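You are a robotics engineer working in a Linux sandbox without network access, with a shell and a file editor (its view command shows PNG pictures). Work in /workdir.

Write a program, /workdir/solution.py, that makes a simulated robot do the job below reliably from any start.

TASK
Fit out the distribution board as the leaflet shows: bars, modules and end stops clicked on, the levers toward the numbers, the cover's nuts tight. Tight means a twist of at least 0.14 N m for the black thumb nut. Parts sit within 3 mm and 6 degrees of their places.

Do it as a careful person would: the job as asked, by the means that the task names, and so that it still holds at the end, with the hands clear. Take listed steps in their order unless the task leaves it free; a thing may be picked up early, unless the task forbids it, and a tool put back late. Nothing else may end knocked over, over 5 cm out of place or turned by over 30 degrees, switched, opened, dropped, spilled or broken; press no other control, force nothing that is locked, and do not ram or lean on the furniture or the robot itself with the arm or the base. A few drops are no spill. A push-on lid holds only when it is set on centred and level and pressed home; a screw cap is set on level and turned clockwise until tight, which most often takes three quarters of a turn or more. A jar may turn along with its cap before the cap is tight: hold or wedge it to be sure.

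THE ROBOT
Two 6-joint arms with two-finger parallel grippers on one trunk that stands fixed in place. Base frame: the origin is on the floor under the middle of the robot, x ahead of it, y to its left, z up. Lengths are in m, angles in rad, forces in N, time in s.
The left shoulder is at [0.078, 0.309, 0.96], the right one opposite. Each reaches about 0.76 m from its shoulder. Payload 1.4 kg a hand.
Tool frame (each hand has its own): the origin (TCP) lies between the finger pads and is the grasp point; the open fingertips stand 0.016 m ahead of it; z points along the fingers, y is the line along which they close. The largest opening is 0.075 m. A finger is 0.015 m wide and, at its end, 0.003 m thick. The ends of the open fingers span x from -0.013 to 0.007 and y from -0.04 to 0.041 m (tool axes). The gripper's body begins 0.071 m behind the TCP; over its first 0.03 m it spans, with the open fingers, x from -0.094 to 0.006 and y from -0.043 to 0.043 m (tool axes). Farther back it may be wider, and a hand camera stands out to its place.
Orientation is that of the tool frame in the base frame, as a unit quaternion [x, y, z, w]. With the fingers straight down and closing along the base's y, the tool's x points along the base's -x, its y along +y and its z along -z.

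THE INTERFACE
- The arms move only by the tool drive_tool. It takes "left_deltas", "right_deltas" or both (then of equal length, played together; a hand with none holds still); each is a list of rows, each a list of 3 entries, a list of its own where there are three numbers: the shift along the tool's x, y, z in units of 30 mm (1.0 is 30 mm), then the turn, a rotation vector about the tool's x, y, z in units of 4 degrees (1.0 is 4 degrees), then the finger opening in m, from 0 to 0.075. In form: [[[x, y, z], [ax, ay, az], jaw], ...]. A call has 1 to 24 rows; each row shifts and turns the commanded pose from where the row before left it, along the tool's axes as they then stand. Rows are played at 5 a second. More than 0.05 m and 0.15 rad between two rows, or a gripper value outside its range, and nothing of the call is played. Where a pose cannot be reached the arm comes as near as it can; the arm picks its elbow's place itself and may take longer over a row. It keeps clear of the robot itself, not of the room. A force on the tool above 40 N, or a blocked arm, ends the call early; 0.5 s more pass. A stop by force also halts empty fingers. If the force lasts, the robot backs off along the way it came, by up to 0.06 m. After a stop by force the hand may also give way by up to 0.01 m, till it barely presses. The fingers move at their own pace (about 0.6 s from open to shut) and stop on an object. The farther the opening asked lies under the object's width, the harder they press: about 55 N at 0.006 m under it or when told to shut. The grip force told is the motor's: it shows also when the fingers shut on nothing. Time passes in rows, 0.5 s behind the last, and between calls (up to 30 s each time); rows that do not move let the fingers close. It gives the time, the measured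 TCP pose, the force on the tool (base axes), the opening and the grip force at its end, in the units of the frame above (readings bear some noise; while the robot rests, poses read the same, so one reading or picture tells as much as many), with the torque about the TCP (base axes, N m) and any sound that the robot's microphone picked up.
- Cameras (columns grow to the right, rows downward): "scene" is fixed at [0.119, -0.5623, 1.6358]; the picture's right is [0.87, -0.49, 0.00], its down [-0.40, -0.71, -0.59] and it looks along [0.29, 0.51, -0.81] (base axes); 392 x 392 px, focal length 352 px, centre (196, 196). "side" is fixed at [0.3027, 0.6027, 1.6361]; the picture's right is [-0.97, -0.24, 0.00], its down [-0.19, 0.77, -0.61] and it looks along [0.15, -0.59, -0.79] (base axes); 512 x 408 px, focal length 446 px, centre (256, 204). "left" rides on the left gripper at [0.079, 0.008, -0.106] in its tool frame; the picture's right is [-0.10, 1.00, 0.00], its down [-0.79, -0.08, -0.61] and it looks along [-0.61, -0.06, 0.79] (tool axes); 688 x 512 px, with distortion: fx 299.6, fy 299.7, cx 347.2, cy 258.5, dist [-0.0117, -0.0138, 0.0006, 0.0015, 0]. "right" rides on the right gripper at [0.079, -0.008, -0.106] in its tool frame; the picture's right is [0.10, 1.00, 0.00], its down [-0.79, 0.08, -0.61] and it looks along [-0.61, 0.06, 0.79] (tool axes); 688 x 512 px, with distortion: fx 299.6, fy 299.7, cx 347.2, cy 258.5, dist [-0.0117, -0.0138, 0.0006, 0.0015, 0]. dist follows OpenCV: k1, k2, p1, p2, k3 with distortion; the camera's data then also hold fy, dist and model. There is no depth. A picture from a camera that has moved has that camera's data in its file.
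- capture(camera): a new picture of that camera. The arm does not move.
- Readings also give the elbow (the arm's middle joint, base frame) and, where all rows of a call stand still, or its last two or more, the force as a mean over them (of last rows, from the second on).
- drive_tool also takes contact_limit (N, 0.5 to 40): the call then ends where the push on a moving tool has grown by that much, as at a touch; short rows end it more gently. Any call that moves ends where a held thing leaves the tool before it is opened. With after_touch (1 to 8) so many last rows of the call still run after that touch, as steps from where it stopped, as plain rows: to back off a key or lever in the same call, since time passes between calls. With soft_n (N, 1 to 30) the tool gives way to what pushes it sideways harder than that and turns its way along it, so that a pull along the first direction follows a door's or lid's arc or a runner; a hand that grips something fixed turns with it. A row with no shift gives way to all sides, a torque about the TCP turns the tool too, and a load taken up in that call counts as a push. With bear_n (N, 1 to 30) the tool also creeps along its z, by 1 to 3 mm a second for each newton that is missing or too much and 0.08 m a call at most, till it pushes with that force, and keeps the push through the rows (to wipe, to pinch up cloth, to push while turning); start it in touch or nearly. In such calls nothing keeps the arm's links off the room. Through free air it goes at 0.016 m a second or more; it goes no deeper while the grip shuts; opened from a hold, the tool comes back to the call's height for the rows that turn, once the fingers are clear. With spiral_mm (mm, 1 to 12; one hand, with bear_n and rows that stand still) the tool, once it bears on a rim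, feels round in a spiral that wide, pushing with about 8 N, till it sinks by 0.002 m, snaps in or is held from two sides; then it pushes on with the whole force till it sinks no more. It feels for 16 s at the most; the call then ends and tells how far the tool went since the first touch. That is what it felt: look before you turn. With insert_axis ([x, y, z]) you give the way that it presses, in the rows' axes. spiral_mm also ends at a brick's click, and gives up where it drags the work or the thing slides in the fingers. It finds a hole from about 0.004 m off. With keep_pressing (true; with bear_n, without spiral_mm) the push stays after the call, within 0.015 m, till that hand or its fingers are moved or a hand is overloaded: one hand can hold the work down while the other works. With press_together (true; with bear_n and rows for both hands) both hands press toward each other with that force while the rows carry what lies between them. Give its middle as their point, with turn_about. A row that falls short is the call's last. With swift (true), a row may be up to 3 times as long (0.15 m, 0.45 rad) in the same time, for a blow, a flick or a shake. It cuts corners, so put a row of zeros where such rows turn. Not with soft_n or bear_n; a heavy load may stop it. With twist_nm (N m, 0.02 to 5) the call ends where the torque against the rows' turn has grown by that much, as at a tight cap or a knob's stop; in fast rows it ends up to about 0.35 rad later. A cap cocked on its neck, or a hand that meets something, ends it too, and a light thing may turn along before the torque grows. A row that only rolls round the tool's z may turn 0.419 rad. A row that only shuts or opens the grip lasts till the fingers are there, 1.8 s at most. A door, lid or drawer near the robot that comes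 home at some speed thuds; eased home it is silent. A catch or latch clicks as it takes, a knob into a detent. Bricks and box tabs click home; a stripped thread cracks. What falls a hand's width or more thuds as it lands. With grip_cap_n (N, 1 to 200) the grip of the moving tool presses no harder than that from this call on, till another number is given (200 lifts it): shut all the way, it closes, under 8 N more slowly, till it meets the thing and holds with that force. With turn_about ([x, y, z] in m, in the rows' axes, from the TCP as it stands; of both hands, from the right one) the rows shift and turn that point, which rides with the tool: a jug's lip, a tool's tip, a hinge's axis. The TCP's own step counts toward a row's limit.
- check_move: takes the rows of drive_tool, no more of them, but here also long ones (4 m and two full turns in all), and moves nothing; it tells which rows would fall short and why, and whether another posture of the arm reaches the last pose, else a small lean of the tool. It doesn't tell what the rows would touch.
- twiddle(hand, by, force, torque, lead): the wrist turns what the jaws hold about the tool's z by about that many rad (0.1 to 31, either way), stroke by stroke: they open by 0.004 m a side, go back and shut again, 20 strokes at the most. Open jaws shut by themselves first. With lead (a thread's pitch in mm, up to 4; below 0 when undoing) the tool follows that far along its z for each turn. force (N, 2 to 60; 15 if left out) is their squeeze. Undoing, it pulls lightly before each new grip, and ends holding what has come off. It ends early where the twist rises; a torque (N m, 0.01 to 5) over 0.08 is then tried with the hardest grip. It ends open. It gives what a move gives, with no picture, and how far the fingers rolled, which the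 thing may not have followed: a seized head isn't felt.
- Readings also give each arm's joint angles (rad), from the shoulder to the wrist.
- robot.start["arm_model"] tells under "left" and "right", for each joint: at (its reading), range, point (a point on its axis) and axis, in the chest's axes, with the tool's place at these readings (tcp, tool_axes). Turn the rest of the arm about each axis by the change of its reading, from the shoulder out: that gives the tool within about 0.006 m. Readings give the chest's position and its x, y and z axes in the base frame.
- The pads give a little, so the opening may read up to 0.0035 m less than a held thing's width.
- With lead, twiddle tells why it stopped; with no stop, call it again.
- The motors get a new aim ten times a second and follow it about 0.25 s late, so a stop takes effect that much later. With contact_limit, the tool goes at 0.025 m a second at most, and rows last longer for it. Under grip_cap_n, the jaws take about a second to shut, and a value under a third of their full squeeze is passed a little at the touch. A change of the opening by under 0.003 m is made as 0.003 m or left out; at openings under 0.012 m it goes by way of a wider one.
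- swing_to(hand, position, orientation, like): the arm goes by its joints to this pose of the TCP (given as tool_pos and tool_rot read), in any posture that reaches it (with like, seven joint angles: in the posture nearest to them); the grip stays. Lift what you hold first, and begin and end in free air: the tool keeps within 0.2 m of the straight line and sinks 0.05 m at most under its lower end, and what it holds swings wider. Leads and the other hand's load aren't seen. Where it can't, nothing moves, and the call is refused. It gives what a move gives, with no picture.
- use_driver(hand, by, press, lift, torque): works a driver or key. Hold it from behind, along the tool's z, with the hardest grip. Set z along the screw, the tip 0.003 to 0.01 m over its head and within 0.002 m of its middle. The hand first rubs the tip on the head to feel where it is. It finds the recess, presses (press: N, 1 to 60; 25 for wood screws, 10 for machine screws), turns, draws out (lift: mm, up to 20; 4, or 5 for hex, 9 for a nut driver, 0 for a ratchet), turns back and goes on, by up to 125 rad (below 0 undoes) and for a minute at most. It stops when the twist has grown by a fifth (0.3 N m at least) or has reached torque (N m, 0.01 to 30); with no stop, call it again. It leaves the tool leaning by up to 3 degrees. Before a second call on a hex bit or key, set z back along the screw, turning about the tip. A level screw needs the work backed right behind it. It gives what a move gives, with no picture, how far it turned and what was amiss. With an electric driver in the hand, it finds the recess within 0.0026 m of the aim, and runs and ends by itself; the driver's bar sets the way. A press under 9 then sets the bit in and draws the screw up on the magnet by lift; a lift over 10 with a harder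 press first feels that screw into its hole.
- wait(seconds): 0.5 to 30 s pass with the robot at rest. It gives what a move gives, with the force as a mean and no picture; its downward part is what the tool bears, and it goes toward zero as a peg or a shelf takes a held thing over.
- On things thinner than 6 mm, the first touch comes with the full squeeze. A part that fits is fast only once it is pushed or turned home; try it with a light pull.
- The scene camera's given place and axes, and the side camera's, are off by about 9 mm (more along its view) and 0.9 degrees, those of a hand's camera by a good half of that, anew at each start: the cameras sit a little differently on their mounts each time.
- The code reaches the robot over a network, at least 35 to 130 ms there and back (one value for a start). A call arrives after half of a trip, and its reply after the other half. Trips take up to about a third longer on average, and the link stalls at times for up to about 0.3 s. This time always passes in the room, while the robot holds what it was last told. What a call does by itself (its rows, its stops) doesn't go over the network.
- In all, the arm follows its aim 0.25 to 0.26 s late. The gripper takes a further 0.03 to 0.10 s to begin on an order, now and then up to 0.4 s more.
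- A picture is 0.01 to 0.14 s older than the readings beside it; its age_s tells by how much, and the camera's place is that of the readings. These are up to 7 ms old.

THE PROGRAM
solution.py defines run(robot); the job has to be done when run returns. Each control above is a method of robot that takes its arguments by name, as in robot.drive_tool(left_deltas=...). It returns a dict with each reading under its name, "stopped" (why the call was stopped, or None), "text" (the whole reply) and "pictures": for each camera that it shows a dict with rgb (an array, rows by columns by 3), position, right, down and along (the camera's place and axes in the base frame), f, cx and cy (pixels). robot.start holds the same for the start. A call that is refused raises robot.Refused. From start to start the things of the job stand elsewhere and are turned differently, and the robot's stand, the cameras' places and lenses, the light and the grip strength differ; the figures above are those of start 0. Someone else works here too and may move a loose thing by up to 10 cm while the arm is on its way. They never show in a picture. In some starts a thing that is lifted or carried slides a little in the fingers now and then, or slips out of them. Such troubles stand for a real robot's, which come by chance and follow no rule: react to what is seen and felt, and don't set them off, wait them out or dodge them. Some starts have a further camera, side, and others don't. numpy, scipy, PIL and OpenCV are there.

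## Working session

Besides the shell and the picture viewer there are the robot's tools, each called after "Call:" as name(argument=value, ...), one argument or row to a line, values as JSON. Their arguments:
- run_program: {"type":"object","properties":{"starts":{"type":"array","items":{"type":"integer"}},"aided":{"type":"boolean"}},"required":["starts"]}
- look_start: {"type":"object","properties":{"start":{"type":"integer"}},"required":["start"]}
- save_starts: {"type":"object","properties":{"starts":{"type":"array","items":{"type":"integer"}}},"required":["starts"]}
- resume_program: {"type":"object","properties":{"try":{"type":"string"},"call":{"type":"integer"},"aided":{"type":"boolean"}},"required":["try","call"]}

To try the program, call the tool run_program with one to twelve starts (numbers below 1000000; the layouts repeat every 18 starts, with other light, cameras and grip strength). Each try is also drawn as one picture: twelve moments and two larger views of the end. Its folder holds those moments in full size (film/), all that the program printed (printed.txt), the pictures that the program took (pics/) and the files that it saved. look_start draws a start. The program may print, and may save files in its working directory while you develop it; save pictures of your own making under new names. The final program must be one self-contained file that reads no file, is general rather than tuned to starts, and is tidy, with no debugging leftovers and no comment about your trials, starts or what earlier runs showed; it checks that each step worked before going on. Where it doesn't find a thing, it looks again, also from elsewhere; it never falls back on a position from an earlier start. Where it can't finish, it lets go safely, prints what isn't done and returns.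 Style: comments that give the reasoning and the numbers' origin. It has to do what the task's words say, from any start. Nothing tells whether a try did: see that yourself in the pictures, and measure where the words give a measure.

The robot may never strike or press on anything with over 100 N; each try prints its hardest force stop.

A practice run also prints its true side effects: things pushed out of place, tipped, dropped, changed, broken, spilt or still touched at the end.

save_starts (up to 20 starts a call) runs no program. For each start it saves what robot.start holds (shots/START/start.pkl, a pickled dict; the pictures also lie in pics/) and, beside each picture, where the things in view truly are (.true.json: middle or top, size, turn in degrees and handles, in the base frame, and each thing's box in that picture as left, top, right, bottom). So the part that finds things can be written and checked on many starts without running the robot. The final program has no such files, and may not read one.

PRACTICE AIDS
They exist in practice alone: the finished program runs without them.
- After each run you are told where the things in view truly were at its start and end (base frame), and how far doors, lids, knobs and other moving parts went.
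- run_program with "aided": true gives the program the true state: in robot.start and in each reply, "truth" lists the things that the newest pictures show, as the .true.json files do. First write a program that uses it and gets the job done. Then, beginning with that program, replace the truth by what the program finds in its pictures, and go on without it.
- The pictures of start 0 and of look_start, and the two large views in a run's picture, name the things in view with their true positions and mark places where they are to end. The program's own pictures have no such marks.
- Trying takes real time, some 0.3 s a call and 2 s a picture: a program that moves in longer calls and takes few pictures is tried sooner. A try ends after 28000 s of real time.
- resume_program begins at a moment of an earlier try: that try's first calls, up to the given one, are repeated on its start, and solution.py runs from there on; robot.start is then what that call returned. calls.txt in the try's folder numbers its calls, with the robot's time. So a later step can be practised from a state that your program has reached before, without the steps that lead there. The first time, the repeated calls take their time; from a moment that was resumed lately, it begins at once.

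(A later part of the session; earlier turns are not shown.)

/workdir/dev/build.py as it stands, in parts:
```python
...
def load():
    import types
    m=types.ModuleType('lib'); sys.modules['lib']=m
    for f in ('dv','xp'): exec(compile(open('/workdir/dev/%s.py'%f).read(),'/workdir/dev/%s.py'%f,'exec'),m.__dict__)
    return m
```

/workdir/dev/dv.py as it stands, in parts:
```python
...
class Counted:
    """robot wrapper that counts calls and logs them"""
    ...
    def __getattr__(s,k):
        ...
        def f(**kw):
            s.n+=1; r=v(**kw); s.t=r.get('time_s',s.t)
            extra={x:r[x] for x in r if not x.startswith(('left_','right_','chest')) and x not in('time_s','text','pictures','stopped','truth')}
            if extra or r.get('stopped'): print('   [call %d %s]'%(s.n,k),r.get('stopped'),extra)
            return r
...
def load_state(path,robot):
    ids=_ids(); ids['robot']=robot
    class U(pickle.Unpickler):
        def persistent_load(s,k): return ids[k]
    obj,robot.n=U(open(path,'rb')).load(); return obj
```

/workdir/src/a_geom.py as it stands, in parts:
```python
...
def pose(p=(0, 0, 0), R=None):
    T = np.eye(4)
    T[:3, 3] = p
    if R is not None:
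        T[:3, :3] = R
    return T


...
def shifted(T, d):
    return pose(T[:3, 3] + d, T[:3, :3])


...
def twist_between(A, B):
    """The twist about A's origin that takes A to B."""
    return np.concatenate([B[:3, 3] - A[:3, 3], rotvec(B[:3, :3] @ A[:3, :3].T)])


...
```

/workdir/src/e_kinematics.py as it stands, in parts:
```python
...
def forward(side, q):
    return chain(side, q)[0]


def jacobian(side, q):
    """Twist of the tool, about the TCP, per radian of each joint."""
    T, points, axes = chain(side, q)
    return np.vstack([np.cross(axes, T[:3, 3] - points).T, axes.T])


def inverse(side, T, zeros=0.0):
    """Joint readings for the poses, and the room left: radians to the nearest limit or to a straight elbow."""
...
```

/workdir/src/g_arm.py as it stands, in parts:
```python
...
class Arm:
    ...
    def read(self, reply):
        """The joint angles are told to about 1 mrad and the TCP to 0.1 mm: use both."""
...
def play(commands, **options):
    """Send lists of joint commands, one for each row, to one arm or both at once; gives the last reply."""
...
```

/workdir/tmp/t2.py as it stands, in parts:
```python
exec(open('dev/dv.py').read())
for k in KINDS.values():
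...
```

```bash
cd /workdir && grep -v "joints allow a turn" runs/015_start0/log.txt; python3 - <<'EOF'
import sys; sys.path.insert(0,'/workdir/dev'); import build; lib=build.load(); globals().update({k:v for k,v in vars(lib).items() if not k.startswith('__')})
d=pickle.load(open('/workdir/runs/015_start0/data.pkl','rb'))
E=[];Tq=[]
for q,c,F,T in d:
    tau=jacobian(1,q).T@np.r_[F,T]; E.append(c-q); Tq.append(tau); print((c-q)*1e3,tau)
E=np.array(E);Tq=np.array(Tq)
for j in range(6): print(j,np.polyfit(E[:,j],Tq[:,j],1))
EOF
```

```text
0 off [-0.   0.9  1.5] turn [ 0.1 -0.1 -0. ] F [-1.2  1.6  0.9] w 44.4 [ 0.1  -0.03  0.01] [ -0.416  15.154  -3.693  -1.872 -13.294  -0.526]
time_s: 96.7
left_tool_pos: [0.484, -0.0591, 0.8182]
left_tool_rot: [0.665, 0.693, -0.212, 0.18]
left_contact_force: [-1.2, 1.6, 0.9]
left_mean force: [-4.16, 2.47, 0.66]
left_ft_torque: [0.1, -0.03, 0.01]
left_gripper_width: 0.0444
left_grip_force: 51.9
left_joint angles: [0.62, 1.103, 0.0, 0.813, 0.901, 1.101, -0.831]
left_elbow: [0.268, 0.1521, 1.0791]
right_tool_pos: [0.2845, -0.4362, 0.9868]
right_tool_rot: [0.103, 0.995, -0.002, 0.005]
right_contact_force: [2.1, -1.1, 1.4]
right_mean force: [2.93, -1.11, 0.38]
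right_ft_torque: [-0.01, -0.03, -0.05]
right_gripper_width: 0.012
right_grip_force: 0.1
right_joint angles: [-0.497, 0.113, 0.0, 1.677, 1.34, 1.571, -0.291]
right_elbow: [0.1039, -0.324, 1.2221]
chest position: [-0.0, 0.0001, 0.96]
chest axes: [[1.0, 0.0, 0.0], [0.0, 1.0, 0.0], [0.0, 0.0, 1.0]]
1 off [-0.1  0.6  1.2] turn [ 0.1 -0.1 -0. ] F [-3.3  2.5  1.8] w 44.4 [ 0.16 -0.04  0.  ] [ -0.953  19.977   9.213 -19.381 -13.374  -0.926]
2 off [0.6 0.5 0.9] turn [ 0.  -0.2  0. ] F [-1.6  2.   4.2] w 44.4 [ 0.21  0.01 -0.02] [ -0.269  25.953  19.424 -33.498 -13.137  -0.86 ]
3 off [0.7 0.5 0.6] turn [-0.  -0.2  0.1] F [-0.6  1.   6. ] w 44.4 [ 0.28  0.   -0.03] [  0.016  32.294  29.265 -49.236 -12.72   -1.908]
4 off [0.5 0.  0.5] turn [-0.1 -0.2  0.3] F [ 5.4 -1.9  9.7] w 44.4 [ 0.34  0.04 -0.03] [ -0.755  42.602  31.488 -58.413 -13.629  -7.957]
5 off [-0.2 -0.7  0.1] turn [-0.3  0.1  0.5] F [ 6.5 -3.3 11.4] w 44.4 [ 0.41  0.04 -0.01] [  0.134  50.111  38.099 -71.649  -8.327 -12.572]
6 off [-0.4 -0.9 -0.3] turn [-0.9  0.3  0.6] F [ 4.2 -0.7 13.4] w 44.4 [ 0.43  0.06 -0.02] [  3.435  63.14   32.414 -75.848   1.045 -14.875]
7 off [-0.8 -0.8 -1.7] turn [-0.9  0.4  0.5] F [-2.3  1.9 13.5] w 44.4 [ 0.37 -0.33  0.13] [  4.046  71.029  34.954 -87.727   3.537 -12.822]
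8 off [-1.  -1.3 -1.9] turn [-1.2  0.4  0.5] F [ 3.   0.3 15.8] w 44.4 [ 0.54 -0.13  0.02] [  4.854  83.712  31.753 -94.43    7.604 -13.418]
9 off [-1.1 -1.6 -2.4] turn [-1.2  0.4  0.5] F [ 1.   0.9 17.5] w 44.4 [ 0.49 -0.22  0.01] [   4.294   92.642   35.912 -107.029    7.416  -14.401]
10 off [-1.1 -1.7 -2.6] turn [-1.2  0.4  0.6] F [ 1.2  2.5 19.6] w 44.4 [ 0.55 -0.21 -0.02] [   4.473  102.935   38.487 -119.272    7.794  -15.375]
11 off [-1.2 -1.9 -2.8] turn [-1.3  0.4  0.5] F [-5.8  6.3 20. ] w 44.4 [ 0.48 -0.3  -0.05] [   4.553  112.59    42.172 -132.972    9.516  -13.506]
12 off [-1.1 -1.9 -3.1] turn [-1.3  0.4  0.6] F [-2.   4.5 21.9] w 44.4 [ 0.54 -0.29  0.01] [   4.678  123.854   42.44  -143.579    9.487  -15.649]
13 off [-1.2 -2.  -3.5] turn [-1.3  0.5  0.6] F [-4.7  5.6 24.3] w 44.4 [ 0.55 -0.36 -0.02] [   4.722  134.952   42.694 -155.097    9.996  -15.597]
14 off [-1.4 -2.1 -4. ] turn [-1.5  0.6  0.5] F [-11.8  11.2  24.1] w 44.4 [ 0.34 -0.81  0.1 ] [   5.984  144.883   44.555 -167.833   14.305  -14.144]
time_s: 114.0
left_tool_pos: [0.4836, -0.0604, 0.8128]
left_tool_rot: [0.658, 0.694, -0.225, 0.185]
left_contact_force: [-11.8, 11.2, 24.1]
left_mean force: [-11.41, 10.52, 24.75]
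left_ft_torque: [0.34, -0.81, 0.1]
left_gripper_width: 0.0444
left_grip_force: 51.1
left_joint angles: [0.613, 1.098, 0.0, 0.853, 0.855, 1.073, -0.817]
left_elbow: [0.269, 0.153, 1.0801]
right_tool_pos: [0.284, -0.4362, 0.9869]
right_tool_rot: [0.102, 0.995, -0.002, 0.004]
right_contact_force: [2.8, -1.1, 0.2]
right_mean force: [2.72, -1.22, 0.68]
right_ft_torque: [0.06, -0.06, -0.01]
right_gripper_width: 0.012
right_grip_force: 0.0
right_joint angles: [-0.497, 0.112, 0.0, 1.679, 1.342, 1.573, -0.293]
right_elbow: [0.103, -0.323, 1.2221]
chest position: [-0.0006, 0.0004, 0.9599]
chest axes: [[1.0, 0.0, 0.0007], [0.0, 1.0, -0.0003], [-0.0007, 0.0003, 1.0]]
up off [-1.3 -2.1 -3.4] turn [-1.5  0.6  0.5] F [-9.5  8.6 20.8] w 44.4 [ 0.21 -0.78  0.05] [   6.181  123.266   41.535 -142.612   14.481  -14.039]
up off [-1.1 -2.2 -2.4] turn [-1.6  0.5  0.5] F [-0.5  2.7 18.3] w 44.4 [ 0.27 -0.55  0.18] [   6.359  103.619   36.476 -116.982   14.741  -13.545]
up off [-1.1 -2.2 -1.9] turn [-1.6  0.5  0.5] F [-1.8  3.9 14.4] w 44.4 [ 0.01 -0.7   0.12] [  6.362  84.372  28.748 -90.04   14.747 -13.536]
up off [-0.7 -2.  -1.6] turn [-1.6  0.5  0.5] F [-3.1  3.9 10.7] w 44.4 [-0.11 -0.72  0.33] [  7.057  66.167  18.104 -60.947  14.806 -13.136]
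up off [-1.  -2.2 -0.9] turn [-1.6  0.5  0.5] F [-0.4  1.7  8. ] w 44.4 [-0.23 -0.65  0.29] [  6.468  51.668   1.874 -29.95   14.754 -13.673]
up off [-0.9 -1.9 -0.4] turn [-1.6  0.5  0.5] F [0.5 0.7 5. ] w 44.4 [-0.33 -0.52  0.28] [  7.005  37.987 -16.505   1.462  14.842 -13.156]
up off [-0.8 -1.9 -0. ] turn [-1.6  0.5  0.5] F [-6.6  5.9 -0.4] w 44.4 [-0.52 -0.5   0.32] [  7.101  25.744 -37.984  34.794  14.837 -12.943]
   [call 82 capture] None {'taken': ''}
   anchor 0.71/450 [-0.381 -0.068 -0.211] [ 0.008  0.011 -0.056]
   held red breaker edges 0.63/220 colours 0.73 shown 0.99 [ 0.222  0.005 -0.428] [-0.366  1.104  0.152] sd [0.056 0.242 0.117]
off [-0.1 -0.3  0.4] turn [-0.5  0.1  0.6] F [-6.6  5.9 -0.4] w 44.4
wall 37 cpu 1
[ -0.416  15.154  -3.693  -1.872 -13.294  -0.526] [-0.257 -0.176  0.262  0.437  0.128  0.049]
[ -0.953  19.977   9.213 -19.381 -13.374  -0.926] [ 0.126 -0.312  0.604  0.944  0.025  0.13 ]
[ -0.269  25.953  19.424 -33.498 -13.137  -0.86 ] [-0.254 -1.763 -0.48   0.506  0.043  0.073]
[  0.016  32.294  29.265 -49.236 -12.72   -1.908] [-0.179 -2.891 -1.349  0.126  0.003  0.022]
[ -0.755  42.602  31.488 -58.413 -13.629  -7.957] [-1.107 -5.74  -4.113 -1.525  0.145 -0.206]
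[  0.134  50.111  38.099 -71.649  -8.327 -12.572] [-0.932 -6.854 -5.029 -1.964  0.066 -0.225]
[  3.435  63.14   32.414 -75.848   1.045 -14.875] [-1.195 -7.41  -4.723 -1.25   0.033 -0.116]
[  4.046  71.029  34.954 -87.727   3.537 -12.822] [-0.108 -6.83  -3.299 -0.018 -0.134  0.077]
[  4.854  83.712  31.753 -94.43    7.604 -13.418] [-1.227 -8.558 -5.127 -1.1    0.104 -0.124]
[   4.294   92.642   35.912 -107.029    7.416  -14.401] [-0.751 -9.282 -5.21  -0.826 -0.109 -0.092]
[   4.473  102.935   38.487 -119.272    7.794  -15.375] [ -1.471 -10.25   -5.594  -0.712   0.039  -0.114]
[   4.553  112.59    42.172 -132.972    9.516  -13.506] [-0.528 -9.423 -3.716  0.995 -0.281  0.112]
[   4.678  123.854   42.44  -143.579    9.487  -15.649] [ -1.195 -10.999  -5.347  -0.022  -0.127   0.011]
[   4.722  134.952   42.694 -155.097    9.996  -15.597] [ -0.658 -11.912  -5.353   0.469  -0.361   0.072]
[   5.984  144.883   44.555 -167.833   14.305  -14.144] [ -0.591 -10.962  -3.363   2.091  -0.316   0.219]
[   6.181  123.266   41.535 -142.612   14.481  -14.039] [-0.27  -9.754 -3.336  1.414 -0.364  0.081]
[   6.359  103.619   36.476 -116.982   14.741  -13.545] [-1.144 -9.779 -5.248 -0.743 -0.041 -0.076]
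[  6.362  84.372  28.748 -90.04   14.747 -13.536] [-1.124 -7.715 -3.887 -0.416  0.016 -0.175]
[  7.057  66.167  18.104 -60.947  14.806 -13.136] [-0.868 -5.674 -2.585 -0.073  0.044  0.029]
[  6.468  51.668   1.874 -29.95   14.754 -13.673] [-0.866 -4.747 -2.714 -0.758  0.05  -0.092]
[  7.005  37.987 -16.505   1.462  14.842 -13.156] [-0.757 -3.285 -2.114 -0.864  0.017 -0.078]
[  7.101  25.744 -37.984  34.794  14.837 -12.943] [-0.446  0.765  1.739  1.353  0.013  0.247]
0 [-53.386  -0.511]
1 [-90.099   0.063]
2 [-77.757  -1.267]
3 [-2.298 -0.268]
4 [-6.161 -0.018]
5 [4.932 0.048]
```

```bash
cd /workdir && grep "call" runs/015_start0/log.txt | cut -c1-200; cat runs/015_start0/calls.txt | tail -30; ls runs/015_start0
```

```text
   [call 60 drive_tool] None {"left joints allow a turn about the tool's z of": [1.222, -2.967]}
   [call 61 drive_tool] None {"left joints allow a turn about the tool's z of": [1.222, -2.967]}
   [call 62 drive_tool] None {"left joints allow a turn about the tool's z of": [1.222, -2.967]}
   [call 63 drive_tool] None {"left joints allow a turn about the tool's z of": [1.222, -2.967]}
   [call 64 drive_tool] None {"left joints allow a turn about the tool's z of": [1.222, -2.967]}
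   [call 65 drive_tool] None {"left joints allow a turn about the tool's z of": [1.222, -2.967]}
   [call 66 drive_tool] None {"left joints allow a turn about the tool's z of": [1.222, -2.967]}
   [call 67 drive_tool] None {"left joints allow a turn about the tool's z of": [1.222, -2.967], 'heard': 'snap'}
   [call 68 drive_tool] None {"left joints allow a turn about the tool's z of": [1.222, -2.967]}
   [call 69 drive_tool] None {"left joints allow a turn about the tool's z of": [1.222, -2.967]}
   [call 70 drive_tool] None {"left joints allow a turn about the tool's z of": [1.222, -2.967]}
   [call 71 drive_tool] None {"left joints allow a turn about the tool's z of": [1.222, -2.967]}
   [call 72 drive_tool] None {"left joints allow a turn about the tool's z of": [1.222, -2.967]}
   [call 73 drive_tool] None {"left joints allow a turn about the tool's z of": [1.222, -2.967]}
   [call 74 drive_tool] None {"left joints allow a turn about the tool's z of": [1.222, -2.967]}
   [call 75 drive_tool] None {"left joints allow a turn about the tool's z of": [1.222, -2.967]}
   [call 76 drive_tool] None {"left joints allow a turn about the tool's z of": [1.222, -2.967]}
   [call 77 drive_tool] None {"left joints allow a turn about the tool's z of": [1.222, -2.967]}
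   [call 78 drive_tool] None {"left joints allow a turn about the tool's z of": [1.222, -2.967]}
   [call 79 drive_tool] None {"left joints allow a turn about the tool's z of": [1.222, -2.967]}
   [call 80 drive_tool] None {"left joints allow a turn about the tool's z of": [1.222, -2.967]}
   [call 81 drive_tool] None {"left joints allow a turn about the tool's z of": [1.222, -2.967]}
   [call 82 capture] None {'taken': ''}
53 89.6 s drive_tool
54 89.7 s capture
55 91.2 s drive_tool
56 92.2 s drive_tool
57 93.3 s drive_tool
58 94.3 s drive_tool
59 95.4 s drive_tool
60 96.7 s drive_tool
61 97.9 s drive_tool
62 99.1 s drive_tool
63 100.4 s drive_tool
64 101.6 s drive_tool
65 102.8 s drive_tool
66 104.1 s drive_tool
67 105.3 s drive_tool
68 106.5 s drive_tool
69 107.8 s drive_tool
70 109.0 s drive_tool
71 110.3 s drive_tool
72 111.5 s drive_tool
73 112.8 s drive_tool
74 114.0 s drive_tool
75 115.2 s drive_tool
76 116.5 s drive_tool
77 117.7 s drive_tool
78 118.9 s drive_tool
79 120.2 s drive_tool
80 121.4 s drive_tool
81 122.6 s drive_tool
82 122.8 s capture
calls.txt
data.pkl
down.png
film
film.png
log.txt
pics
printed.txt
solution.py
```

```bash
cd /workdir && python3 - <<'EOF'
import sys; sys.path.insert(0,'/workdir/dev'); import build; lib=build.load(); globals().update({k:v for k,v in vars(lib).items() if not k.startswith('__')})
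d=pickle.load(open('/workdir/runs/015_start0/data.pkl','rb'))
for K in ([80,80,80,10,10,10],[80,80,80,40,10,10]):
  print(K)
  for q,c,F,T in d:
    W=-np.linalg.solve(jacobian(1,q).T,np.array(K)*(c-q)); print(W.round(1),F,T)
EOF
```

```text
[80, 80, 80, 10, 10, 10]
[-10.5   6.4   0.2  -1.5  -2.4   1. ] [-1.2  1.6  0.9] [ 0.1  -0.03  0.01]
[ 0.1 -0.   3.7  0.5  0.1 -0.1] [-3.3  2.5  1.8] [ 0.16 -0.04  0.  ]
[ 7.6 -4.3  6.6  1.9  1.9 -0.9] [-1.6  2.   4.2] [ 0.21  0.01 -0.02]
[14.6 -8.4  9.5  3.3  3.6 -1.7] [-0.6  1.   6. ] [ 0.28  0.   -0.03]
[12.  -7.  10.8  3.1  3.1 -1.4] [ 5.4 -1.9  9.7] [ 0.34  0.04 -0.03]
[15.4 -8.7 13.   3.8  4.  -1.8] [ 6.5 -3.3 11.4] [ 0.41  0.04 -0.01]
[ 4.6 -1.4 12.8  1.9  1.7 -0.8] [ 4.2 -0.7 13.4] [ 0.43  0.06 -0.02]
[ 4.1 -0.7 14.2  1.9  1.7 -0.8] [-2.3  1.9 13.5] [ 0.37 -0.33  0.13]
[-4.   4.5 14.7  0.6 -0.1 -0.1] [ 3.   0.3 15.8] [ 0.54 -0.13  0.02]
[-3.6  4.3 16.5  0.9  0.1 -0.2] [ 1.   0.9 17.5] [ 0.49 -0.22  0.01]
[-5.3  5.5 18.1  0.8 -0.1 -0.1] [ 1.2  2.5 19.6] [ 0.55 -0.21 -0.02]
[-5.5  6.  19.9  0.9 -0.1 -0.2] [-5.8  6.3 20. ] [ 0.48 -0.3  -0.05]
[-9.7  8.6 21.1  0.4 -0.9  0.2] [-2.   4.5 21.9] [ 0.54 -0.29  0.01]
[-13.7  11.2  22.4  -0.1  -1.7   0.6] [-4.7  5.6 24.3] [ 0.55 -0.36 -0.02]
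[-15.6  12.9  23.8  -0.3  -2.    0.7] [-11.8  11.2  24.1] [ 0.34 -0.81  0.1 ]
[-10.1   9.2  20.9   0.2  -1.    0.2] [-9.5  8.6 20.8] [ 0.21 -0.78  0.05]
[-7.2  7.1 17.7  0.3 -0.6  0.1] [-0.5  2.7 18.3] [ 0.27 -0.55  0.18]
[-6.9  6.5 14.1  0.  -0.7  0.2] [-1.8  3.9 14.4] [ 0.01 -0.7   0.12]
[-9.7  7.9  9.9 -0.9 -1.6  0.7] [-3.1  3.9 10.7] [-0.11 -0.72  0.33]
[-19.3  13.1   4.9  -2.9  -3.9   1.9] [-0.4  1.7  8. ] [-0.23 -0.65  0.29]
[-31.   19.8  -0.5  -5.3  -6.8   3.3] [0.5 0.7 5. ] [-0.33 -0.52  0.28]
[-46.4  28.6  -6.5  -8.3 -10.5   5.2] [-6.6  5.9 -0.4] [-0.52 -0.5   0.32]
[80, 80, 80, 40, 10, 10]
[-10.2   6.2   0.4  -1.4  -2.3   1. ] [-1.2  1.6  0.9] [ 0.1  -0.03  0.01]
[ 3.6 -1.6  5.6  1.5  1.3 -0.7] [-3.3  2.5  1.8] [ 0.16 -0.04  0.  ]
[13.7 -7.   9.9  3.6  4.  -2. ] [-1.6  2.   4.2] [ 0.21  0.01 -0.02]
[ 23.6 -12.3  14.3   5.8   6.7  -3.3] [-0.6  1.   6. ] [ 0.28  0.   -0.03]
[ 22.6 -11.6  16.5   6.    6.8  -3.3] [ 5.4 -1.9  9.7] [ 0.34  0.04 -0.03]
[ 28.3 -14.3  20.    7.4   8.4  -4.1] [ 6.5 -3.3 11.4] [ 0.41  0.04 -0.01]
[18.2 -7.  20.1  5.7  6.3 -3.3] [ 4.2 -0.7 13.4] [ 0.43  0.06 -0.02]
[19.7 -7.1 22.6  6.2  7.  -3.7] [-2.3  1.9 13.5] [ 0.37 -0.33  0.13]
[12.6 -2.2 23.7  5.3  5.6 -3.2] [ 3.   0.3 15.8] [ 0.54 -0.13  0.02]
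[15.2 -3.3 26.7  6.2  6.5 -3.7] [ 1.   0.9 17.5] [ 0.49 -0.22  0.01]
[15.6 -2.9 29.4  6.7  7.  -4. ] [ 1.2  2.5 19.6] [ 0.55 -0.21 -0.02]
[17.8 -3.5 32.5  7.5  7.9 -4.6] [-5.8  6.3 20. ] [ 0.48 -0.3  -0.05]
[15.5 -1.5 34.7  7.5  7.7 -4.6] [-2.   4.5 21.9] [ 0.54 -0.29  0.01]
[13.5  0.3 37.   7.6  7.6 -4.6] [-4.7  5.6 24.3] [ 0.55 -0.36 -0.02]
[13.9  1.1 39.6  8.   8.  -5. ] [-11.8  11.2  24.1] [ 0.34 -0.81  0.1 ]
[15.  -0.8 34.4  7.3  7.5 -4.6] [-9.5  8.6 20.8] [ 0.21 -0.78  0.05]
[13.3 -1.1 28.8  6.1  6.4 -3.8] [-0.5  2.7 18.3] [ 0.27 -0.55  0.18]
[ 8.9  0.2 22.6  4.4  4.7 -2.8] [-1.8  3.9 14.4] [ 0.01 -0.7   0.12]
[ 1.   3.6 15.7  2.1  2.1 -1.3] [-3.1  3.9 10.7] [-0.11 -0.72  0.33]
[-14.   11.    7.8  -1.4  -2.1   0.9] [-0.4  1.7  8. ] [-0.23 -0.65  0.29]
[-31.3  19.9  -0.6  -5.3  -6.9   3.4] [0.5 0.7 5. ] [-0.33 -0.52  0.28]
[-52.6  31.   -9.8 -10.  -12.5   6.3] [-6.6  5.9 -0.4] [-0.52 -0.5   0.32]
```

```bash
cd /workdir && python3 - <<'EOF'
import re
s=open('dev/dv.py').read()
s=s.replace("if not x.startswith(('left_','right_','chest'))","if not x.startswith(('left_','right_','chest','left joints allow','right joints allow','taken'))")
open('dev/dv.py','w').write(s)
EOF
cat dev/head.txt > solution.py && cat >> solution.py <<'EOF'
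@logged
def run(robot):
    robot=Counted(robot); sc=load_state('/workdir/runs/013_start0/survey.state',robot); L,R=sc.arms
    q0={L:np.array([0.45,0.8,0.95,1.0,1.25,-0.8]),R:np.array([-0.1,0.45,1.3,1.2,1.7,0.5])}
    out={}
    def go(offs,tag):
        play({a:[q0[a]+o*1e-3 for o in offs] for a in (L,R)})
        e=[(a.q-q0[a])*1e3 for a in (L,R)]; out.setdefault(tag,[]).append((offs[-1]*np.ones(6),e))
        print(tag,np.round(offs[-1],1),e[0].round(1),e[1].round(1))
    go([-30,-30],'start'); go([-15,0],'start')
    for k in range(1,17): go([3*k],'qs')
    for k in range(1,25): go([48-3*k],'qs')
    for v in (4,8,16,32):
        for rep in range(2):
            go(list(np.arange(-32+v,32.1,v)),'ramp%d'%v); go(list(np.arange(32-v,-32.1,-v)),'ramp%d'%v)
    rng=np.random.default_rng(0)
    D=np.array([4,16,12,11,9,7.])
    for per in (1,2):
        for rep in range(6):
            c=rng.normal(size=6)*5; n=12 if per==1 else 10
            amp=np.linspace(2.2,0.7,n)*(-1.)**np.arange(n)
            go([c+A*D for A in amp for _ in range(per)]+[c],'dither%d'%per)
    pickle.dump(out,open('data.pkl','wb'))
EOF
```

```text
(no output)
```

Call:
resume_program(
  try="013_start0",
  call=27,
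)

```text
start 0: the program ran to its end; ended at 194 s after 76 calls; force stops 0; side effects: none; picture: runs/016_start0/film.png
truly, at the start (base frame, m): black cable entry middle [0.532, 0.367, 0.751], turned 145.0 degrees; black cable entry middle [0.541, -0.219, 0.751], turned 108.0 degrees; copper busbar middle [0.313, 0.073, 0.743], turned 101.0 degrees; board cover middle [0.676, -0.035, 0.771], turned -90.0 degrees; wide red main switch middle [0.365, 0.316, 0.758], turned -139.0 degrees; wide black leakage breaker middle [0.715, -0.26, 0.758], turned -85.0 degrees; yellow band breaker middle [0.575, 0.161, 0.778], turned -102.0 degrees; blue band breaker middle [0.343, 0.208, 0.778], turned -68.0 degrees; blue band breaker middle [0.594, -0.281, 0.778], turned -103.0 degrees; red band breaker middle [0.461, -0.242, 0.778], turned -87.0 degrees; green band breaker middle [0.472, 0.216, 0.778], turned -72.0 degrees; red band breaker middle [0.443, 0.141, 0.778], turned -90.0 degrees; green band breaker middle [0.424, -0.332, 0.778], turned -103.0 degrees; plain blank module middle [0.581, -0.366, 0.749], turned 35.0 degrees; grey end stop middle [0.691, 0.212, 0.745], turned -42.0 degrees; black thumb nut middle [0.381, 0.091, 0.747], turned 96.0 degrees
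truly, at the end (base frame, m): black cable entry middle [0.532, 0.367, 0.751], turned 145.0 degrees; black cable entry middle [0.541, -0.219, 0.751], turned 108.0 degrees; copper busbar middle [0.313, 0.073, 0.743], turned 101.0 degrees; board cover middle [0.676, -0.035, 0.771], turned -90.0 degrees; wide red main switch middle [0.365, 0.316, 0.758], turned -139.0 degrees; wide black leakage breaker middle [0.715, -0.26, 0.758], turned -85.0 degrees; yellow band breaker middle [0.575, 0.161, 0.778], turned -102.0 degrees; blue band breaker middle [0.343, 0.208, 0.778], turned -68.0 degrees; blue band breaker middle [0.594, -0.281, 0.778], turned -103.0 degrees; red band breaker middle [0.461, -0.242, 0.778], turned -87.0 degrees; green band breaker middle [0.472, 0.216, 0.778], turned -72.0 degrees; red band breaker middle [0.443, 0.141, 0.778], turned -90.0 degrees; green band breaker middle [0.424, -0.332, 0.778], turned -103.0 degrees; plain blank module middle [0.581, -0.366, 0.749], turned 35.0 degrees; grey end stop middle [0.691, 0.212, 0.745], turned -42.0 degrees; black thumb nut middle [0.381, 0.091, 0.747], turned 96.0 degrees
```

```bash
cd /workdir && python3 - <<'EOF'
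import pickle,numpy as np
np.set_printoptions(precision=1,suppress=True,linewidth=170)
d=pickle.load(open('/workdir/runs/016_start0/data.pkl','rb'))
for tag,l in d.items():
    for c,e in l:
        if tag=='qs': print(tag,c[0],e[0],e[1])
        else: print(tag,'lag',c-e[0],c-e[1])
EOF
tail -3 runs/016_start0/log.txt
```

```text
start lag [  1.7  22.6 -36.9   9.9  -4.8  -6.4] [  0.9  14.  -17.5  -1.1   7.1   6. ]
start lag [ -1.   20.9 -12.8  14.1   6.3  -1.6] [-2.1 14.5 -0.6  7.6  8.2  1.6]
qs 3.0 [  2.6 -16.4  16.6 -10.2  -3.7   2. ] [ 1.9 -8.8  4.4 -2.2 -6.8 -1.1]
qs 6.0 [  3.8 -15.1  16.4  -8.2  -4.3   2.7] [ 3.  -4.6  4.7  1.4 -6.4 -1.5]
qs 9.0 [ 6.7 -5.6 18.  -5.7  0.4  7.9] [ 6.  -0.4  6.3  5.4 -3.4  3.8]
qs 12.0 [ 9.  -0.6 12.4  6.4  0.8  7.8] [ 6.5  0.3  6.8  5.9 -3.8  4.3]
qs 15.0 [13.5  2.6 14.1  8.4  6.  14.4] [14.   3.9  9.9  9.5  6.   9.6]
qs 18.0 [14.8  6.2 13.  13.2  8.6 17.6] [17.  10.8 12.3 16.2 10.7 12.5]
qs 21.0 [17.   9.6 17.7 15.9  7.  15.7] [19.3 11.3 14.1 16.6 12.5 17.1]
qs 24.0 [17.7 13.2 18.4 18.8  8.9 20.8] [20.4 13.3 27.9 19.6 12.6 17.1]
qs 27.0 [24.4 18.7 17.3 31.6 19.8 20.9] [20.6 15.4 27.9 22.3 16.  17.3]
qs 30.0 [26.  18.7 21.  31.7 20.4 26. ] [25.8 18.7 28.7 23.  15.6 18.4]
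qs 33.0 [29.3 18.4 32.8 29.8 20.4 27.3] [29.9 21.7 29.1 24.7 25.2 26.9]
qs 36.0 [32.5 20.2 36.7 32.4 24.  30. ] [34.  27.6 33.2 32.1 28.3 25.7]
qs 39.0 [33.3 24.5 38.2 34.  22.7 35.7] [35.1 28.4 33.3 31.8 30.  30.8]
qs 42.0 [38.3 26.2 39.5 38.2 31.3 37.4] [38.4 35.1 37.3 40.5 32.1 31.1]
qs 45.0 [42.1 32.2 40.4 42.  34.8 43.7] [40.5 37.2 39.7 42.9 32.8 38.1]
qs 48.0 [43.1 30.8 61.6 36.7 33.5 44. ] [45.4 44.  39.9 47.5 40.  37.6]
qs 45.0 [42.8 30.7 55.5 45.7 33.2 45.5] [44.5 43.9 39.1 47.2 40.4 40.5]
qs 42.0 [41.  32.4 53.  43.8 33.2 44.3] [43.2 43.7 39.3 47.2 38.4 39.5]
qs 39.0 [37.9 34.  40.1 46.1 33.2 43.2] [41.  44.6 38.5 47.9 38.2 39.3]
qs 36.0 [37.1 31.7 39.9 40.3 32.9 40.9] [41.8 44.3 37.5 42.4 39.3 41. ]
qs 33.0 [33.2 31.7 40.4 30.8 32.8 40.2] [38.3 43.8 37.  37.2 34.9 37.7]
qs 30.0 [30.9 31.5 40.2 30.2 31.4 32.3] [36.1 43.1 33.  38.  35.6 37.7]
qs 27.0 [31.2 31.  35.5 23.4 33.2 32.7] [28.7 42.1 32.1 32.9 30.2 31.6]
qs 24.0 [27.  31.3 26.8 25.7 28.  24.8] [28.6 42.4 31.4 31.5 30.8 31.4]
qs 21.0 [25.1 32.5 25.2 25.2 27.8 25.6] [25.9 40.5 25.8 30.9 26.  23.9]
qs 18.0 [18.9 32.1 22.  23.6 24.4 19.3] [24.  32.7 25.4 17.3 24.3 23.2]
qs 15.0 [16.3 31.1 19.6 17.8 20.5 19.7] [19.8 32.  20.9 17.5 21.1 22.8]
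qs 12.0 [14.3 29.6  9.9 20.9 17.3 13.9] [18.3 28.1 20.3 15.5 20.3 17. ]
qs 9.0 [13.7 28.  -2.  17.  18.4 14.8] [11.1 25.6 14.1 12.8 16.  16.1]
qs 6.0 [ 9.5 28.8 -3.  13.7 13.1 15. ] [11.4 22.6 14.5 10.2 16.8 13.7]
qs 3.0 [ 9.9 20.6  2.2  4.1 13.7  9.9] [ 7.3 21.7 13.5  6.4  8.8  7.1]
qs 0.0 [ 6.5 21.3  1.2  4.9 11.2 10.3] [ 2.8 11.8 12.5 -2.8  6.7  8. ]
qs -3.0 [-0.6 22.  -3.7  8.5  3.8  0.9] [ 1.2 12.1 -2.2 -2.9  2.8  0.7]
qs -6.0 [-0.8 17.7 -8.4  2.5  3.1 -2.8] [-2.8 12.6 -4.1 -2.4  0.8  0.7]
qs -9.0 [ -6.3  15.2 -10.7   2.    0.9  -3.7] [-4.7  8.1 -8.2 -8.1  0.4 -4.1]
qs -12.0 [-11.1   7.5  -9.7  -3.9  -4.4  -8.2] [ -8.4   8.2  -9.  -10.7  -3.6  -5.3]
qs -15.0 [-11.8   6.9 -14.3  -3.7  -5.9 -11.8] [ -9.2   0.1  -8.4 -11.1  -2.8 -10.2]
qs -18.0 [-13.2   0.7 -12.6 -13.1  -6.5 -15. ] [-13.7  -2.7 -10.5 -15.6  -9.6  -8.7]
qs -21.0 [-17.9   0.2 -16.1 -16.   -9.2 -15.6] [-14.3  -1.5 -14.2 -14.3 -10.  -13.8]
qs -24.0 [-20.3  -5.6 -29.4 -19.5 -15.8 -19.3] [-21.   -4.7 -21.1 -15.4 -17.3 -19.5]
ramp4 lag [ 5.4 19.1  0.6  9.4 12.   1.8] [ 5.3 11.3  1.9 10.2 10.4  6.5]
ramp4 lag [ -2.1 -21.1  -4.8  -8.8  -7.8  -2.3] [ -9.4 -15.7  -9.7  -9.8 -12.   -8.9]
ramp4 lag [  5.3  19.5 -12.7  12.6  13.1   4.7] [ 5.  17.7 -0.3  9.4 12.1  8.1]
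ramp4 lag [ -5.1 -11.6 -10.4  -0.1  -9.9  -6.8] [ -7.6 -25.6  -3.5 -14.6  -9.4  -7.5]
ramp8 lag [ 6.9 10.6 -1.   7.2 15.8  8.2] [ 2.1  7.2  1.3 10.9  7.9  9.5]
ramp8 lag [ -3.6 -22.8 -10.7 -11.7 -10.9  -3.4] [ -8.2 -20.2  -5.6 -15.2  -9.8  -6.1]
ramp8 lag [ 5.5 16.2  5.8  7.2 15.1  5.7] [ 2.8 12.1  6.4  9.9  9.8  6.4]
ramp8 lag [ -2.9 -20.8   4.2 -14.5  -6.7  -3.5] [ -6.2 -22.2  -1.2 -12.6  -3.   -8.3]
ramp16 lag [ 4.   9.1 20.8 -5.8 16.   4.6] [1.7 5.7 7.6 8.3 6.9 4.8]
ramp16 lag [ -8.1 -19.5  -1.1 -14.4 -12.4  -9.3] [ -9.8 -26.7   0.1 -14.5 -15.  -11.4]
ramp16 lag [ 2.4  5.6 16.2 -1.   7.2  7.5] [ 5.   7.1 14.8  4.4  7.8  8.1]
ramp16 lag [ -5.7 -22.6  -5.1  -5.9 -12.4 -12.1] [ -7.2 -20.3  -4.  -10.9 -13.2  -6.7]
ramp32 lag [ 1.3 -1.5 38.1 -4.   8.   1. ] [-2.2  5.5 15.   0.1  4.6  2.9]
ramp32 lag [ -1.3 -41.9  17.8 -23.  -11.   -5.6] [-12.1 -23.7  -1.4 -18.7 -13.4 -15.7]
ramp32 lag [ 4.  18.9  8.7  6.  11.7  9.9] [ 3.6 12.   4.  11.9  7.5  8.8]
ramp32 lag [ -5.9 -36.    9.3 -17.1  -7.2  -6.2] [ -9.3 -19.9  -6.  -14.1 -11.4  -7.1]
dither1 lag [  0.4 -14.6  25.5  -8.8   1.8  -0.2] [-0.5 -3.9  0.2 -0.1  2.   0.7]
dither1 lag [  0.6   1.9   3.6 -11.4   0.7   2.9] [-2.1 -2.4  1.5  0.9 -1.1  0.9]
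dither1 lag [  3.4   3.6 -12.4   4.4   1.7   5.4] [-1.5 -0.5 -2.8  1.   1.   0.9]
dither1 lag [ 1.4 -3.   6.9 -5.8  1.9 -2.8] [-3.3 -2.1 -6.7  4.   1.6  2.6]
dither1 lag [ 1.9 -6.6 -4.4 -1.4  0.   4. ] [ -3.3   1.7 -16.    7.8  -1.4   0.8]
dither1 lag [-2.5  1.4 -5.6  2.5 -0.8 -0.2] [-2.2 -7.6  4.6 -5.7  1.1  0.9]
dither2 lag [-1.2  9.6 -8.1  4.5 -1.5  0.2] [-3.9 -2.7 -7.1  3.1  0.7 -1.4]
dither2 lag [  1.8 -10.5   4.    1.5  -1.    3.3] [-3.8 -0.7 -4.8  8.8  0.9  0.4]
dither2 lag [ 3.3 -4.1  2.1  3.4  3.5  5.3] [-2.4 -2.6 -8.4  3.6  0.3  0.6]
dither2 lag [ 2.9 -2.9 -0.5  7.7  0.7  2.8] [ 0.1 -4.7 -0.1 -3.7 -1.3  3. ]
dither2 lag [  3.4   3.  -22.5   9.3   1.8   2.7] [-2.8 -1.3 -5.9  5.2  2.8  3. ]
dither2 lag [  0.7   1.4 -20.2   5.1   2.7   4.4] [ -0.4  -3.5 -10.6   6.    0.8   0.4]
dither2 [-2.2 -5.8  8.7 -2.5  1.6 -1.3] [ -5.5  -8.8  31.2 -11.8  -0.2  -4. ] [ 0.6 -4.6 14.6 -7.7 -1.1 -4.3]
dither2 [  7.9   6.6   3.2 -11.    0.3   3.4] [  7.2   5.2  23.4 -16.1  -2.4  -1. ] [  8.3  10.1  13.7 -17.   -0.5   3.1]
wall 104 cpu 1
```

```bash
cd /workdir && cat dev/head.txt > solution.py && cat >> solution.py <<'EOF'
@logged
def run(robot):
    robot=Counted(robot); sc=load_state('/workdir/runs/013_start0/survey.state',robot); L,R=sc.arms
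    q0={L:np.array([0.45,0.8,0.95,1.0,1.25,-0.8]),R:np.array([-0.1,0.45,1.3,1.2,1.7,0.5])}
    play({a:[q0[a]]*2 for a in (L,R)}); T0={a:forward(a.side,q0[a]) for a in (L,R)}
    def go(ds,tag,**kw):
        r=play({a:[inverse(a.side,shifted(T0[a],np.array(d)*MM))[0] for d in ds] for a in (L,R)},**kw)
        print(tag,'%.1f'%r['time_s'],np.round(ds[-1],2),*[(twist_between(T0[a],forward(a.side,a.q))*1e3).round(1) for a in (L,R)])
    for k in range(4): go([(0,0,0)],'zero')
    for k in range(8): go([(0,0,0.01*(k%2==0))],'tiny')
    for k in range(8): go([(0,0,0.01*(j%2)) for j in range(6)],'tiny6')
    for k in range(1,25): go([(0,0,-0.7*k)],'slow')
    for rep in range(5):
        go([(0,0,0),(0,0,10)],'up'); go([(0,0,10-1.5*j) for j in range(1,21)],'down1.5')
    for rep in range(5):
        go([(0,0,0),(0,0,10)],'up'); go([(0,0,10-5*j) for j in range(1,7)],'down5')
EOF
```

```text
(no output)
```

Call:
resume_program(
  try="013_start0",
  call=27,
)

```text
start 0: the program ran to its end; ended at 148 s after 65 calls; force stops 0; side effects: none; picture: runs/017_start0/film.png
truly, at the start (base frame, m): black cable entry middle [0.532, 0.367, 0.751], turned 145.0 degrees; black cable entry middle [0.541, -0.219, 0.751], turned 108.0 degrees; copper busbar middle [0.313, 0.073, 0.743], turned 101.0 degrees; board cover middle [0.676, -0.035, 0.771], turned -90.0 degrees; wide red main switch middle [0.365, 0.316, 0.758], turned -139.0 degrees; wide black leakage breaker middle [0.715, -0.26, 0.758], turned -85.0 degrees; yellow band breaker middle [0.575, 0.161, 0.778], turned -102.0 degrees; blue band breaker middle [0.343, 0.208, 0.778], turned -68.0 degrees; blue band breaker middle [0.594, -0.281, 0.778], turned -103.0 degrees; red band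 breaker middle [0.461, -0.242, 0.778], turned -87.0 degrees; green band breaker middle [0.472, 0.216, 0.778], turned -72.0 degrees; red band breaker middle [0.443, 0.141, 0.778], turned -90.0 degrees; green band breaker middle [0.424, -0.332, 0.778], turned -103.0 degrees; plain blank module middle [0.581, -0.366, 0.749], turned 35.0 degrees; grey end stop middle [0.691, 0.212, 0.745], turned -42.0 degrees; black thumb nut middle [0.381, 0.091, 0.747], turned 96.0 degrees
truly, at the end (base frame, m): black cable entry middle [0.532, 0.367, 0.751], turned 145.0 degrees; black cable entry middle [0.541, -0.219, 0.751], turned 108.0 degrees; copper busbar middle [0.313, 0.073, 0.743], turned 101.0 degrees; board cover middle [0.676, -0.035, 0.771], turned -90.0 degrees; wide red main switch middle [0.365, 0.316, 0.758], turned -139.0 degrees; wide black leakage breaker middle [0.715, -0.26, 0.758], turned -85.0 degrees; yellow band breaker middle [0.575, 0.161, 0.778], turned -102.0 degrees; blue band breaker middle [0.343, 0.208, 0.778], turned -68.0 degrees; blue band breaker middle [0.594, -0.281, 0.778], turned -103.0 degrees; red band breaker middle [0.461, -0.242, 0.778], turned -87.0 degrees; green band breaker middle [0.472, 0.216, 0.778], turned -72.0 degrees; red band breaker middle [0.443, 0.141, 0.778], turned -90.0 degrees; green band breaker middle [0.424, -0.332, 0.778], turned -103.0 degrees; plain blank module middle [0.581, -0.366, 0.749], turned 35.0 degrees; grey end stop middle [0.691, 0.212, 0.745], turned -42.0 degrees; black thumb nut middle [0.381, 0.091, 0.747], turned 96.0 degrees
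```

```bash
cd /workdir && cat runs/017_start0/log.txt
```

```text
zero 61.0 [0 0 0] [-2.5  3.1  0.4  8.  -1.1  7.7] [-4.7  1.5  0.5  6.8  5.   7.8]
zero 61.8 [0 0 0] [-2.4  3.1  0.4  8.1 -1.1  7.7] [-4.7  1.5  0.5  6.8  5.   7.8]
zero 62.6 [0 0 0] [-2.4  3.1  0.4  8.9 -1.4  9. ] [-4.6  1.5  0.5  6.8  4.8  7.9]
zero 63.5 [0 0 0] [-2.4  3.1  0.5  8.9 -1.5  9.1] [-4.6  1.5  0.5  6.8  4.8  7.9]
tiny 64.3 [0.   0.   0.01] [-2.3  3.1  0.5  8.7 -1.8  9.1] [-4.5  1.5  0.5  6.7  4.6  7.9]
tiny 65.2 [0. 0. 0.] [-2.3  3.1  0.5  8.7 -1.8  9.1] [-4.5  1.5  0.6  6.7  4.6  7.9]
tiny 66.0 [0.   0.   0.01] [-2.2  3.1  0.5  8.6 -2.   9.1] [-4.4  1.5  0.6  6.7  4.5  7.9]
tiny 66.9 [0. 0. 0.] [-2.2  3.   0.5  8.6 -2.   9.1] [-4.4  1.5  0.6  6.7  4.5  7.9]
tiny 67.7 [0.   0.   0.01] [-2.3  3.   0.6  8.5 -2.1  9.1] [-4.3  1.5  0.6  6.3  3.4  7.5]
tiny 68.5 [0. 0. 0.] [-2.1  3.   0.6  8.6 -2.1  9.1] [-4.3  1.5  0.6  6.3  3.4  7.5]
tiny 69.3 [0.   0.   0.01] [-2.1  3.   0.6  8.6 -2.1  9.1] [-4.3  1.5  0.6  6.3  3.5  7.5]
tiny 70.2 [0. 0. 0.] [-2.1  2.9  0.6  8.5 -2.2  9.1] [-4.2  1.7  0.5  6.4  3.5  7.6]
tiny6 72.0 [0.   0.   0.01] [-2.1  2.9  0.6  8.  -2.1  9. ] [-4.1  1.7  0.5  6.4  3.4  7.6]
tiny6 73.8 [0.   0.   0.01] [-1.9  2.7  0.6  7.7 -3.4  7. ] [-4.1  1.7  0.6  6.4  3.2  7.6]
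tiny6 75.7 [0.   0.   0.01] [-1.9  2.7  0.6  7.8 -3.1  6.9] [-4.   1.7  0.6  6.4  3.1  7.6]
tiny6 77.5 [0.   0.   0.01] [-1.8  2.6  0.6  7.7 -3.4  7. ] [-3.9  1.7  0.6  6.4  2.9  7.6]
tiny6 79.3 [0.   0.   0.01] [-1.7  2.6  0.7  7.5 -3.7  7. ] [-3.8  1.7  0.6  6.4  2.8  8.1]
tiny6 81.1 [0.   0.   0.01] [-1.7  2.5  0.7  7.5 -3.7  7. ] [-3.8  1.7  0.6  6.4  3.1  8.1]
tiny6 83.0 [0.   0.   0.01] [-1.6  2.5  0.7  7.4 -3.9  7. ] [-3.7  1.7  0.6  6.4  3.   8.1]
tiny6 84.8 [0.   0.   0.01] [-1.6  2.4  0.7  7.4 -3.7  7. ] [-3.4  1.5  0.6  6.3  2.4  8. ]
slow 85.6 [ 0.   0.  -0.7] [-1.5  2.6  0.7  7.4 -3.7  7.1] [-3.4  1.6  0.6  6.3  2.7  8.1]
slow 86.5 [ 0.   0.  -1.4] [-1.5  2.6  0.8  7.4 -3.9  7.1] [-3.4  1.4  0.7  5.8  1.4  7.5]
slow 87.3 [ 0.   0.  -2.1] [-1.3  2.9  0.9  7.3 -4.2  6.9] [-3.1  0.8  0.6  5.6 -0.2  5.8]
slow 88.1 [ 0.   0.  -2.8] [-1.5  2.4  0.4  7.6 -3.7  6.5] [-2.1  0.9  0.6  4.7 -4.   6.1]
slow 89.0 [ 0.   0.  -3.5] [-1.3  2.7  0.4  7.6 -3.6  6.7] [-2.   1.2 -0.4  4.6 -4.1  6.3]
slow 89.8 [ 0.   0.  -4.2] [-1.2  2.8  0.4  7.5 -3.9  6.8] [-1.9  1.7 -0.4  4.5 -4.1  8.1]
slow 90.7 [ 0.   0.  -4.9] [-1.1  2.8  0.4  7.5 -3.9  6.8] [-1.6  1.2 -1.2  5.9 -5.4  6.4]
slow 91.5 [ 0.   0.  -5.6] [-1.4  2.4  0.4  7.6 -3.6  6.5] [-1.6  1.2 -1.3  6.  -4.8  6.4]
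slow 92.3 [ 0.   0.  -6.3] [-1.   2.8 -1.7  9.3 -1.   7.4] [-1.5  1.2 -1.9  5.9 -5.1  6.4]
slow 93.2 [ 0.  0. -7.] [-1.2  2.3 -1.8  8.  -0.4  6. ] [-1.5  1.3 -2.   6.  -5.   6.4]
slow 94.0 [ 0.   0.  -7.7] [ 0.   2.  -1.4  6.1 -5.7  6.9] [-1.6  1.1 -3.2  5.9 -5.1  6.3]
slow 94.8 [ 0.   0.  -8.4] [ 0.1  0.3 -1.1  5.3 -9.9  5.1] [-1.6  1.1 -3.7  5.9 -4.7  6.3]
slow 95.7 [ 0.   0.  -9.1] [  0.7   1.1  -1.4   5.4 -10.1   5.2] [-1.3  0.5 -5.2  5.8 -4.9  6. ]
slow 96.5 [ 0.   0.  -9.8] [  1.2   1.4  -1.6   4.6 -11.4   5.6] [-1.2  0.8 -5.4  5.8 -5.1  6.2]
slow 97.4 [  0.    0.  -10.5] [  1.1   1.4  -1.7   3.2 -10.1   6.5] [-1.2  0.8 -5.5  5.8 -5.   6.2]
slow 98.2 [  0.    0.  -11.2] [  1.6   1.7  -2.8   4.  -11.8   7.1] [-1.1  0.9 -6.7  5.8 -5.5  6.3]
slow 99.0 [  0.    0.  -11.9] [ 0.8  1.7 -4.   4.8 -8.2  6.4] [-0.9  1.2 -8.3  5.5 -6.1  6.5]
slow 99.9 [  0.    0.  -12.6] [ 0.9  1.7 -4.1  5.6 -9.2  6.6] [-1.   1.2 -8.4  6.  -5.   6.4]
slow 100.7 [  0.    0.  -13.3] [ 1.3  1.5 -5.1  3.3 -9.9  6.6] [-1.5  1.2 -9.8  6.2 -2.8  7.8]
slow 101.5 [  0.   0. -14.] [  1.1   1.2  -5.1   3.7 -10.1   5.2] [-1.5  1.  -9.9  5.  -2.4  6.1]
slow 102.3 [  0.    0.  -14.7] [ 1.6  2.  -6.1  4.4 -8.4  7.6] [ -1.3   1.2 -10.7   5.   -3.6   6.3]
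slow 103.2 [  0.    0.  -15.4] [ 1.1  0.8 -6.1  5.5 -9.9  5.1] [ -1.2   1.3 -11.6   5.1  -3.4   6.4]
slow 104.0 [  0.    0.  -16.1] [ 1.2  1.2 -6.2  4.9 -8.8  5.2] [ -1.2   1.3 -11.6   5.   -3.6   6.4]
slow 104.9 [  0.    0.  -16.8] [  2.4   1.8  -6.1   3.8 -12.3   7.4] [ -1.3   1.3 -12.8   5.1  -3.    6.3]
up 105.9 [ 0  0 10] [ 1.3  2.6 14.1  5.5 -9.6  6.9] [-1.8  0.   8.6  5.7 -6.2  4.3]
down1.5 110.6 [  0.   0. -20.] [  2.2   0.5 -11.9   4.9  -8.8   5.1] [ -0.6   0.4 -16.2   5.7  -6.5   4.5]
up 111.7 [ 0  0 10] [ 2.   0.8 13.3  5.4 -7.9  4.8] [  1.5   0.5  11.1   4.4 -11.    5.5]
down1.5 116.3 [  0.   0. -20.] [  1.8   0.9 -15.6   8.   -4.    4.3] [ -0.5  -0.2 -17.7   6.2   1.7   3.8]
up 117.5 [ 0  0 10] [ 2.2  1.3 13.4  5.1 -7.8  4.9] [-0.1 -0.7  7.5  5.2 -3.5  1.9]
down1.5 122.1 [  0.   0. -20.] [  2.5   0.7 -14.1   6.5  -5.5   4.4] [  0.5  -0.8 -18.8   5.5  -2.4   1.8]
up 123.2 [ 0  0 10] [ 0.7  1.3 10.9  8.7 -2.1  4.8] [ 0.3 -0.6  6.7  5.  -5.2  2. ]
down1.5 127.8 [  0.   0. -20.] [  1.7   0.8 -14.8   6.7  -3.    3.9] [  0.9  -1.7 -18.4   4.8  -4.2   1.4]
up 128.8 [ 0  0 10] [ 0.8  1.3 12.   7.1 -2.3  3.8] [  1.9  -1.4   9.1   5.  -10.    1.9]
down1.5 133.6 [  0.   0. -20.] [  2.    0.8 -13.8   6.6  -3.3   4. ] [  0.9  -2.8 -21.3   4.4  -0.1  -0.9]
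up 134.7 [ 0  0 10] [ 2.4  1.2 15.2  4.6 -8.5  5. ] [  2.1  -2.4   7.8   4.7 -10.4  -0.1]
down5 136.6 [  0   0 -20] [  3.2   0.7 -11.3   5.2  -7.5   4.8] [  2.2  -3.7 -18.7   3.6  -4.7  -2.1]
up 137.6 [ 0  0 10] [  2.8   0.3  16.1   4.  -10.2   2.8] [  2.5  -3.5   7.9   5.3 -10.4  -2.2]
down5 139.4 [  0   0 -20] [  2.4   0.8 -15.4   7.   -1.9   4.8] [  2.5  -3.6 -19.3   3.6  -5.   -2.1]
up 140.5 [ 0  0 10] [ 1.2  1.6 12.4  8.3 -0.5  4.8] [  3.   -3.8   7.2   3.4 -11.6  -2.3]
down5 142.3 [  0   0 -20] [  0.8   2.1 -19.3  11.4   4.3   5.1] [  2.2  -4.1 -19.1   5.   -5.   -2.4]
up 143.3 [ 0  0 10] [ 0.2  3.2  5.8 12.2  6.   6. ] [ 2.5 -3.6  4.9  4.4 -8.  -2.4]
down5 145.2 [  0   0 -20] [  0.7   0.9 -18.6   9.2   3.    2.6] [  2.   -4.1 -20.2   5.1  -3.6  -2.4]
up 146.2 [ 0  0 10] [-0.6  1.5  5.6 11.4  7.   3.2] [ 2.2 -4.   5.2  4.4 -7.6 -2.6]
down5 148.1 [  0   0 -20] [  0.3   1.2 -20.2  10.2   5.2   3.5] [  1.9  -4.  -21.3   5.5  -3.1  -2.4]
wall 71 cpu 1
```

```bash
cd /workdir && cat dev/head.txt > solution.py && cat >> solution.py <<'EOF'
@logged
def run(robot):
    robot=Counted(robot); sc=load_state('/workdir/runs/013_start0/survey.state',robot); L,R=sc.arms
    T0={a:pose((0.38,0.3*a.side,0.92),DOWN) for a in (L,R)}
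    play({a:[inverse(a.side,T0[a])[0]]*2 for a in (L,R)})
    data=[]
    def go(rows,tag):
        rr=[[(np.array(d)/30).tolist(),[0,0,0],0.02] for d in rows]
        r=robot.drive_tool(left_deltas=rr,right_deltas=rr)
        for a in (L,R): a.read(r)
        e=[(twist_between(T0[a],forward(a.side,a.q))*1e3) for a in (L,R)]; data.append((tag,e,[a.q.copy() for a in (L,R)]))
        print(tag,'%.1f'%r['time_s'],*[x.round(1) for x in e],L.force,R.force)
    print(robot.check_move(left_deltas=[[[-20,0,0],[0,0,0],0.02]])['text'])
    for k in range(20): go([(0,0,30)],'z30 down'); go([(0,0,-30)],'z30 up  ')
    print(robot.check_move(left_deltas=[[[-20,0,0],[0,0,0],0.02]])['text'])
    for k in range(15): go([(0,20,0)],'y20 +'); go([(0,-20,0)],'y20 -')
    for k in range(6): go([(0,1,0)]*20,'y1x20 +'); go([(0,-1,0)]*20,'y1x20 -')
    print(robot.check_move(left_deltas=[[[-20,0,0],[0,0,0],0.02]])['text'])
    pickle.dump(data,open('data.pkl','wb'))
EOF
```

```text
(no output)
```

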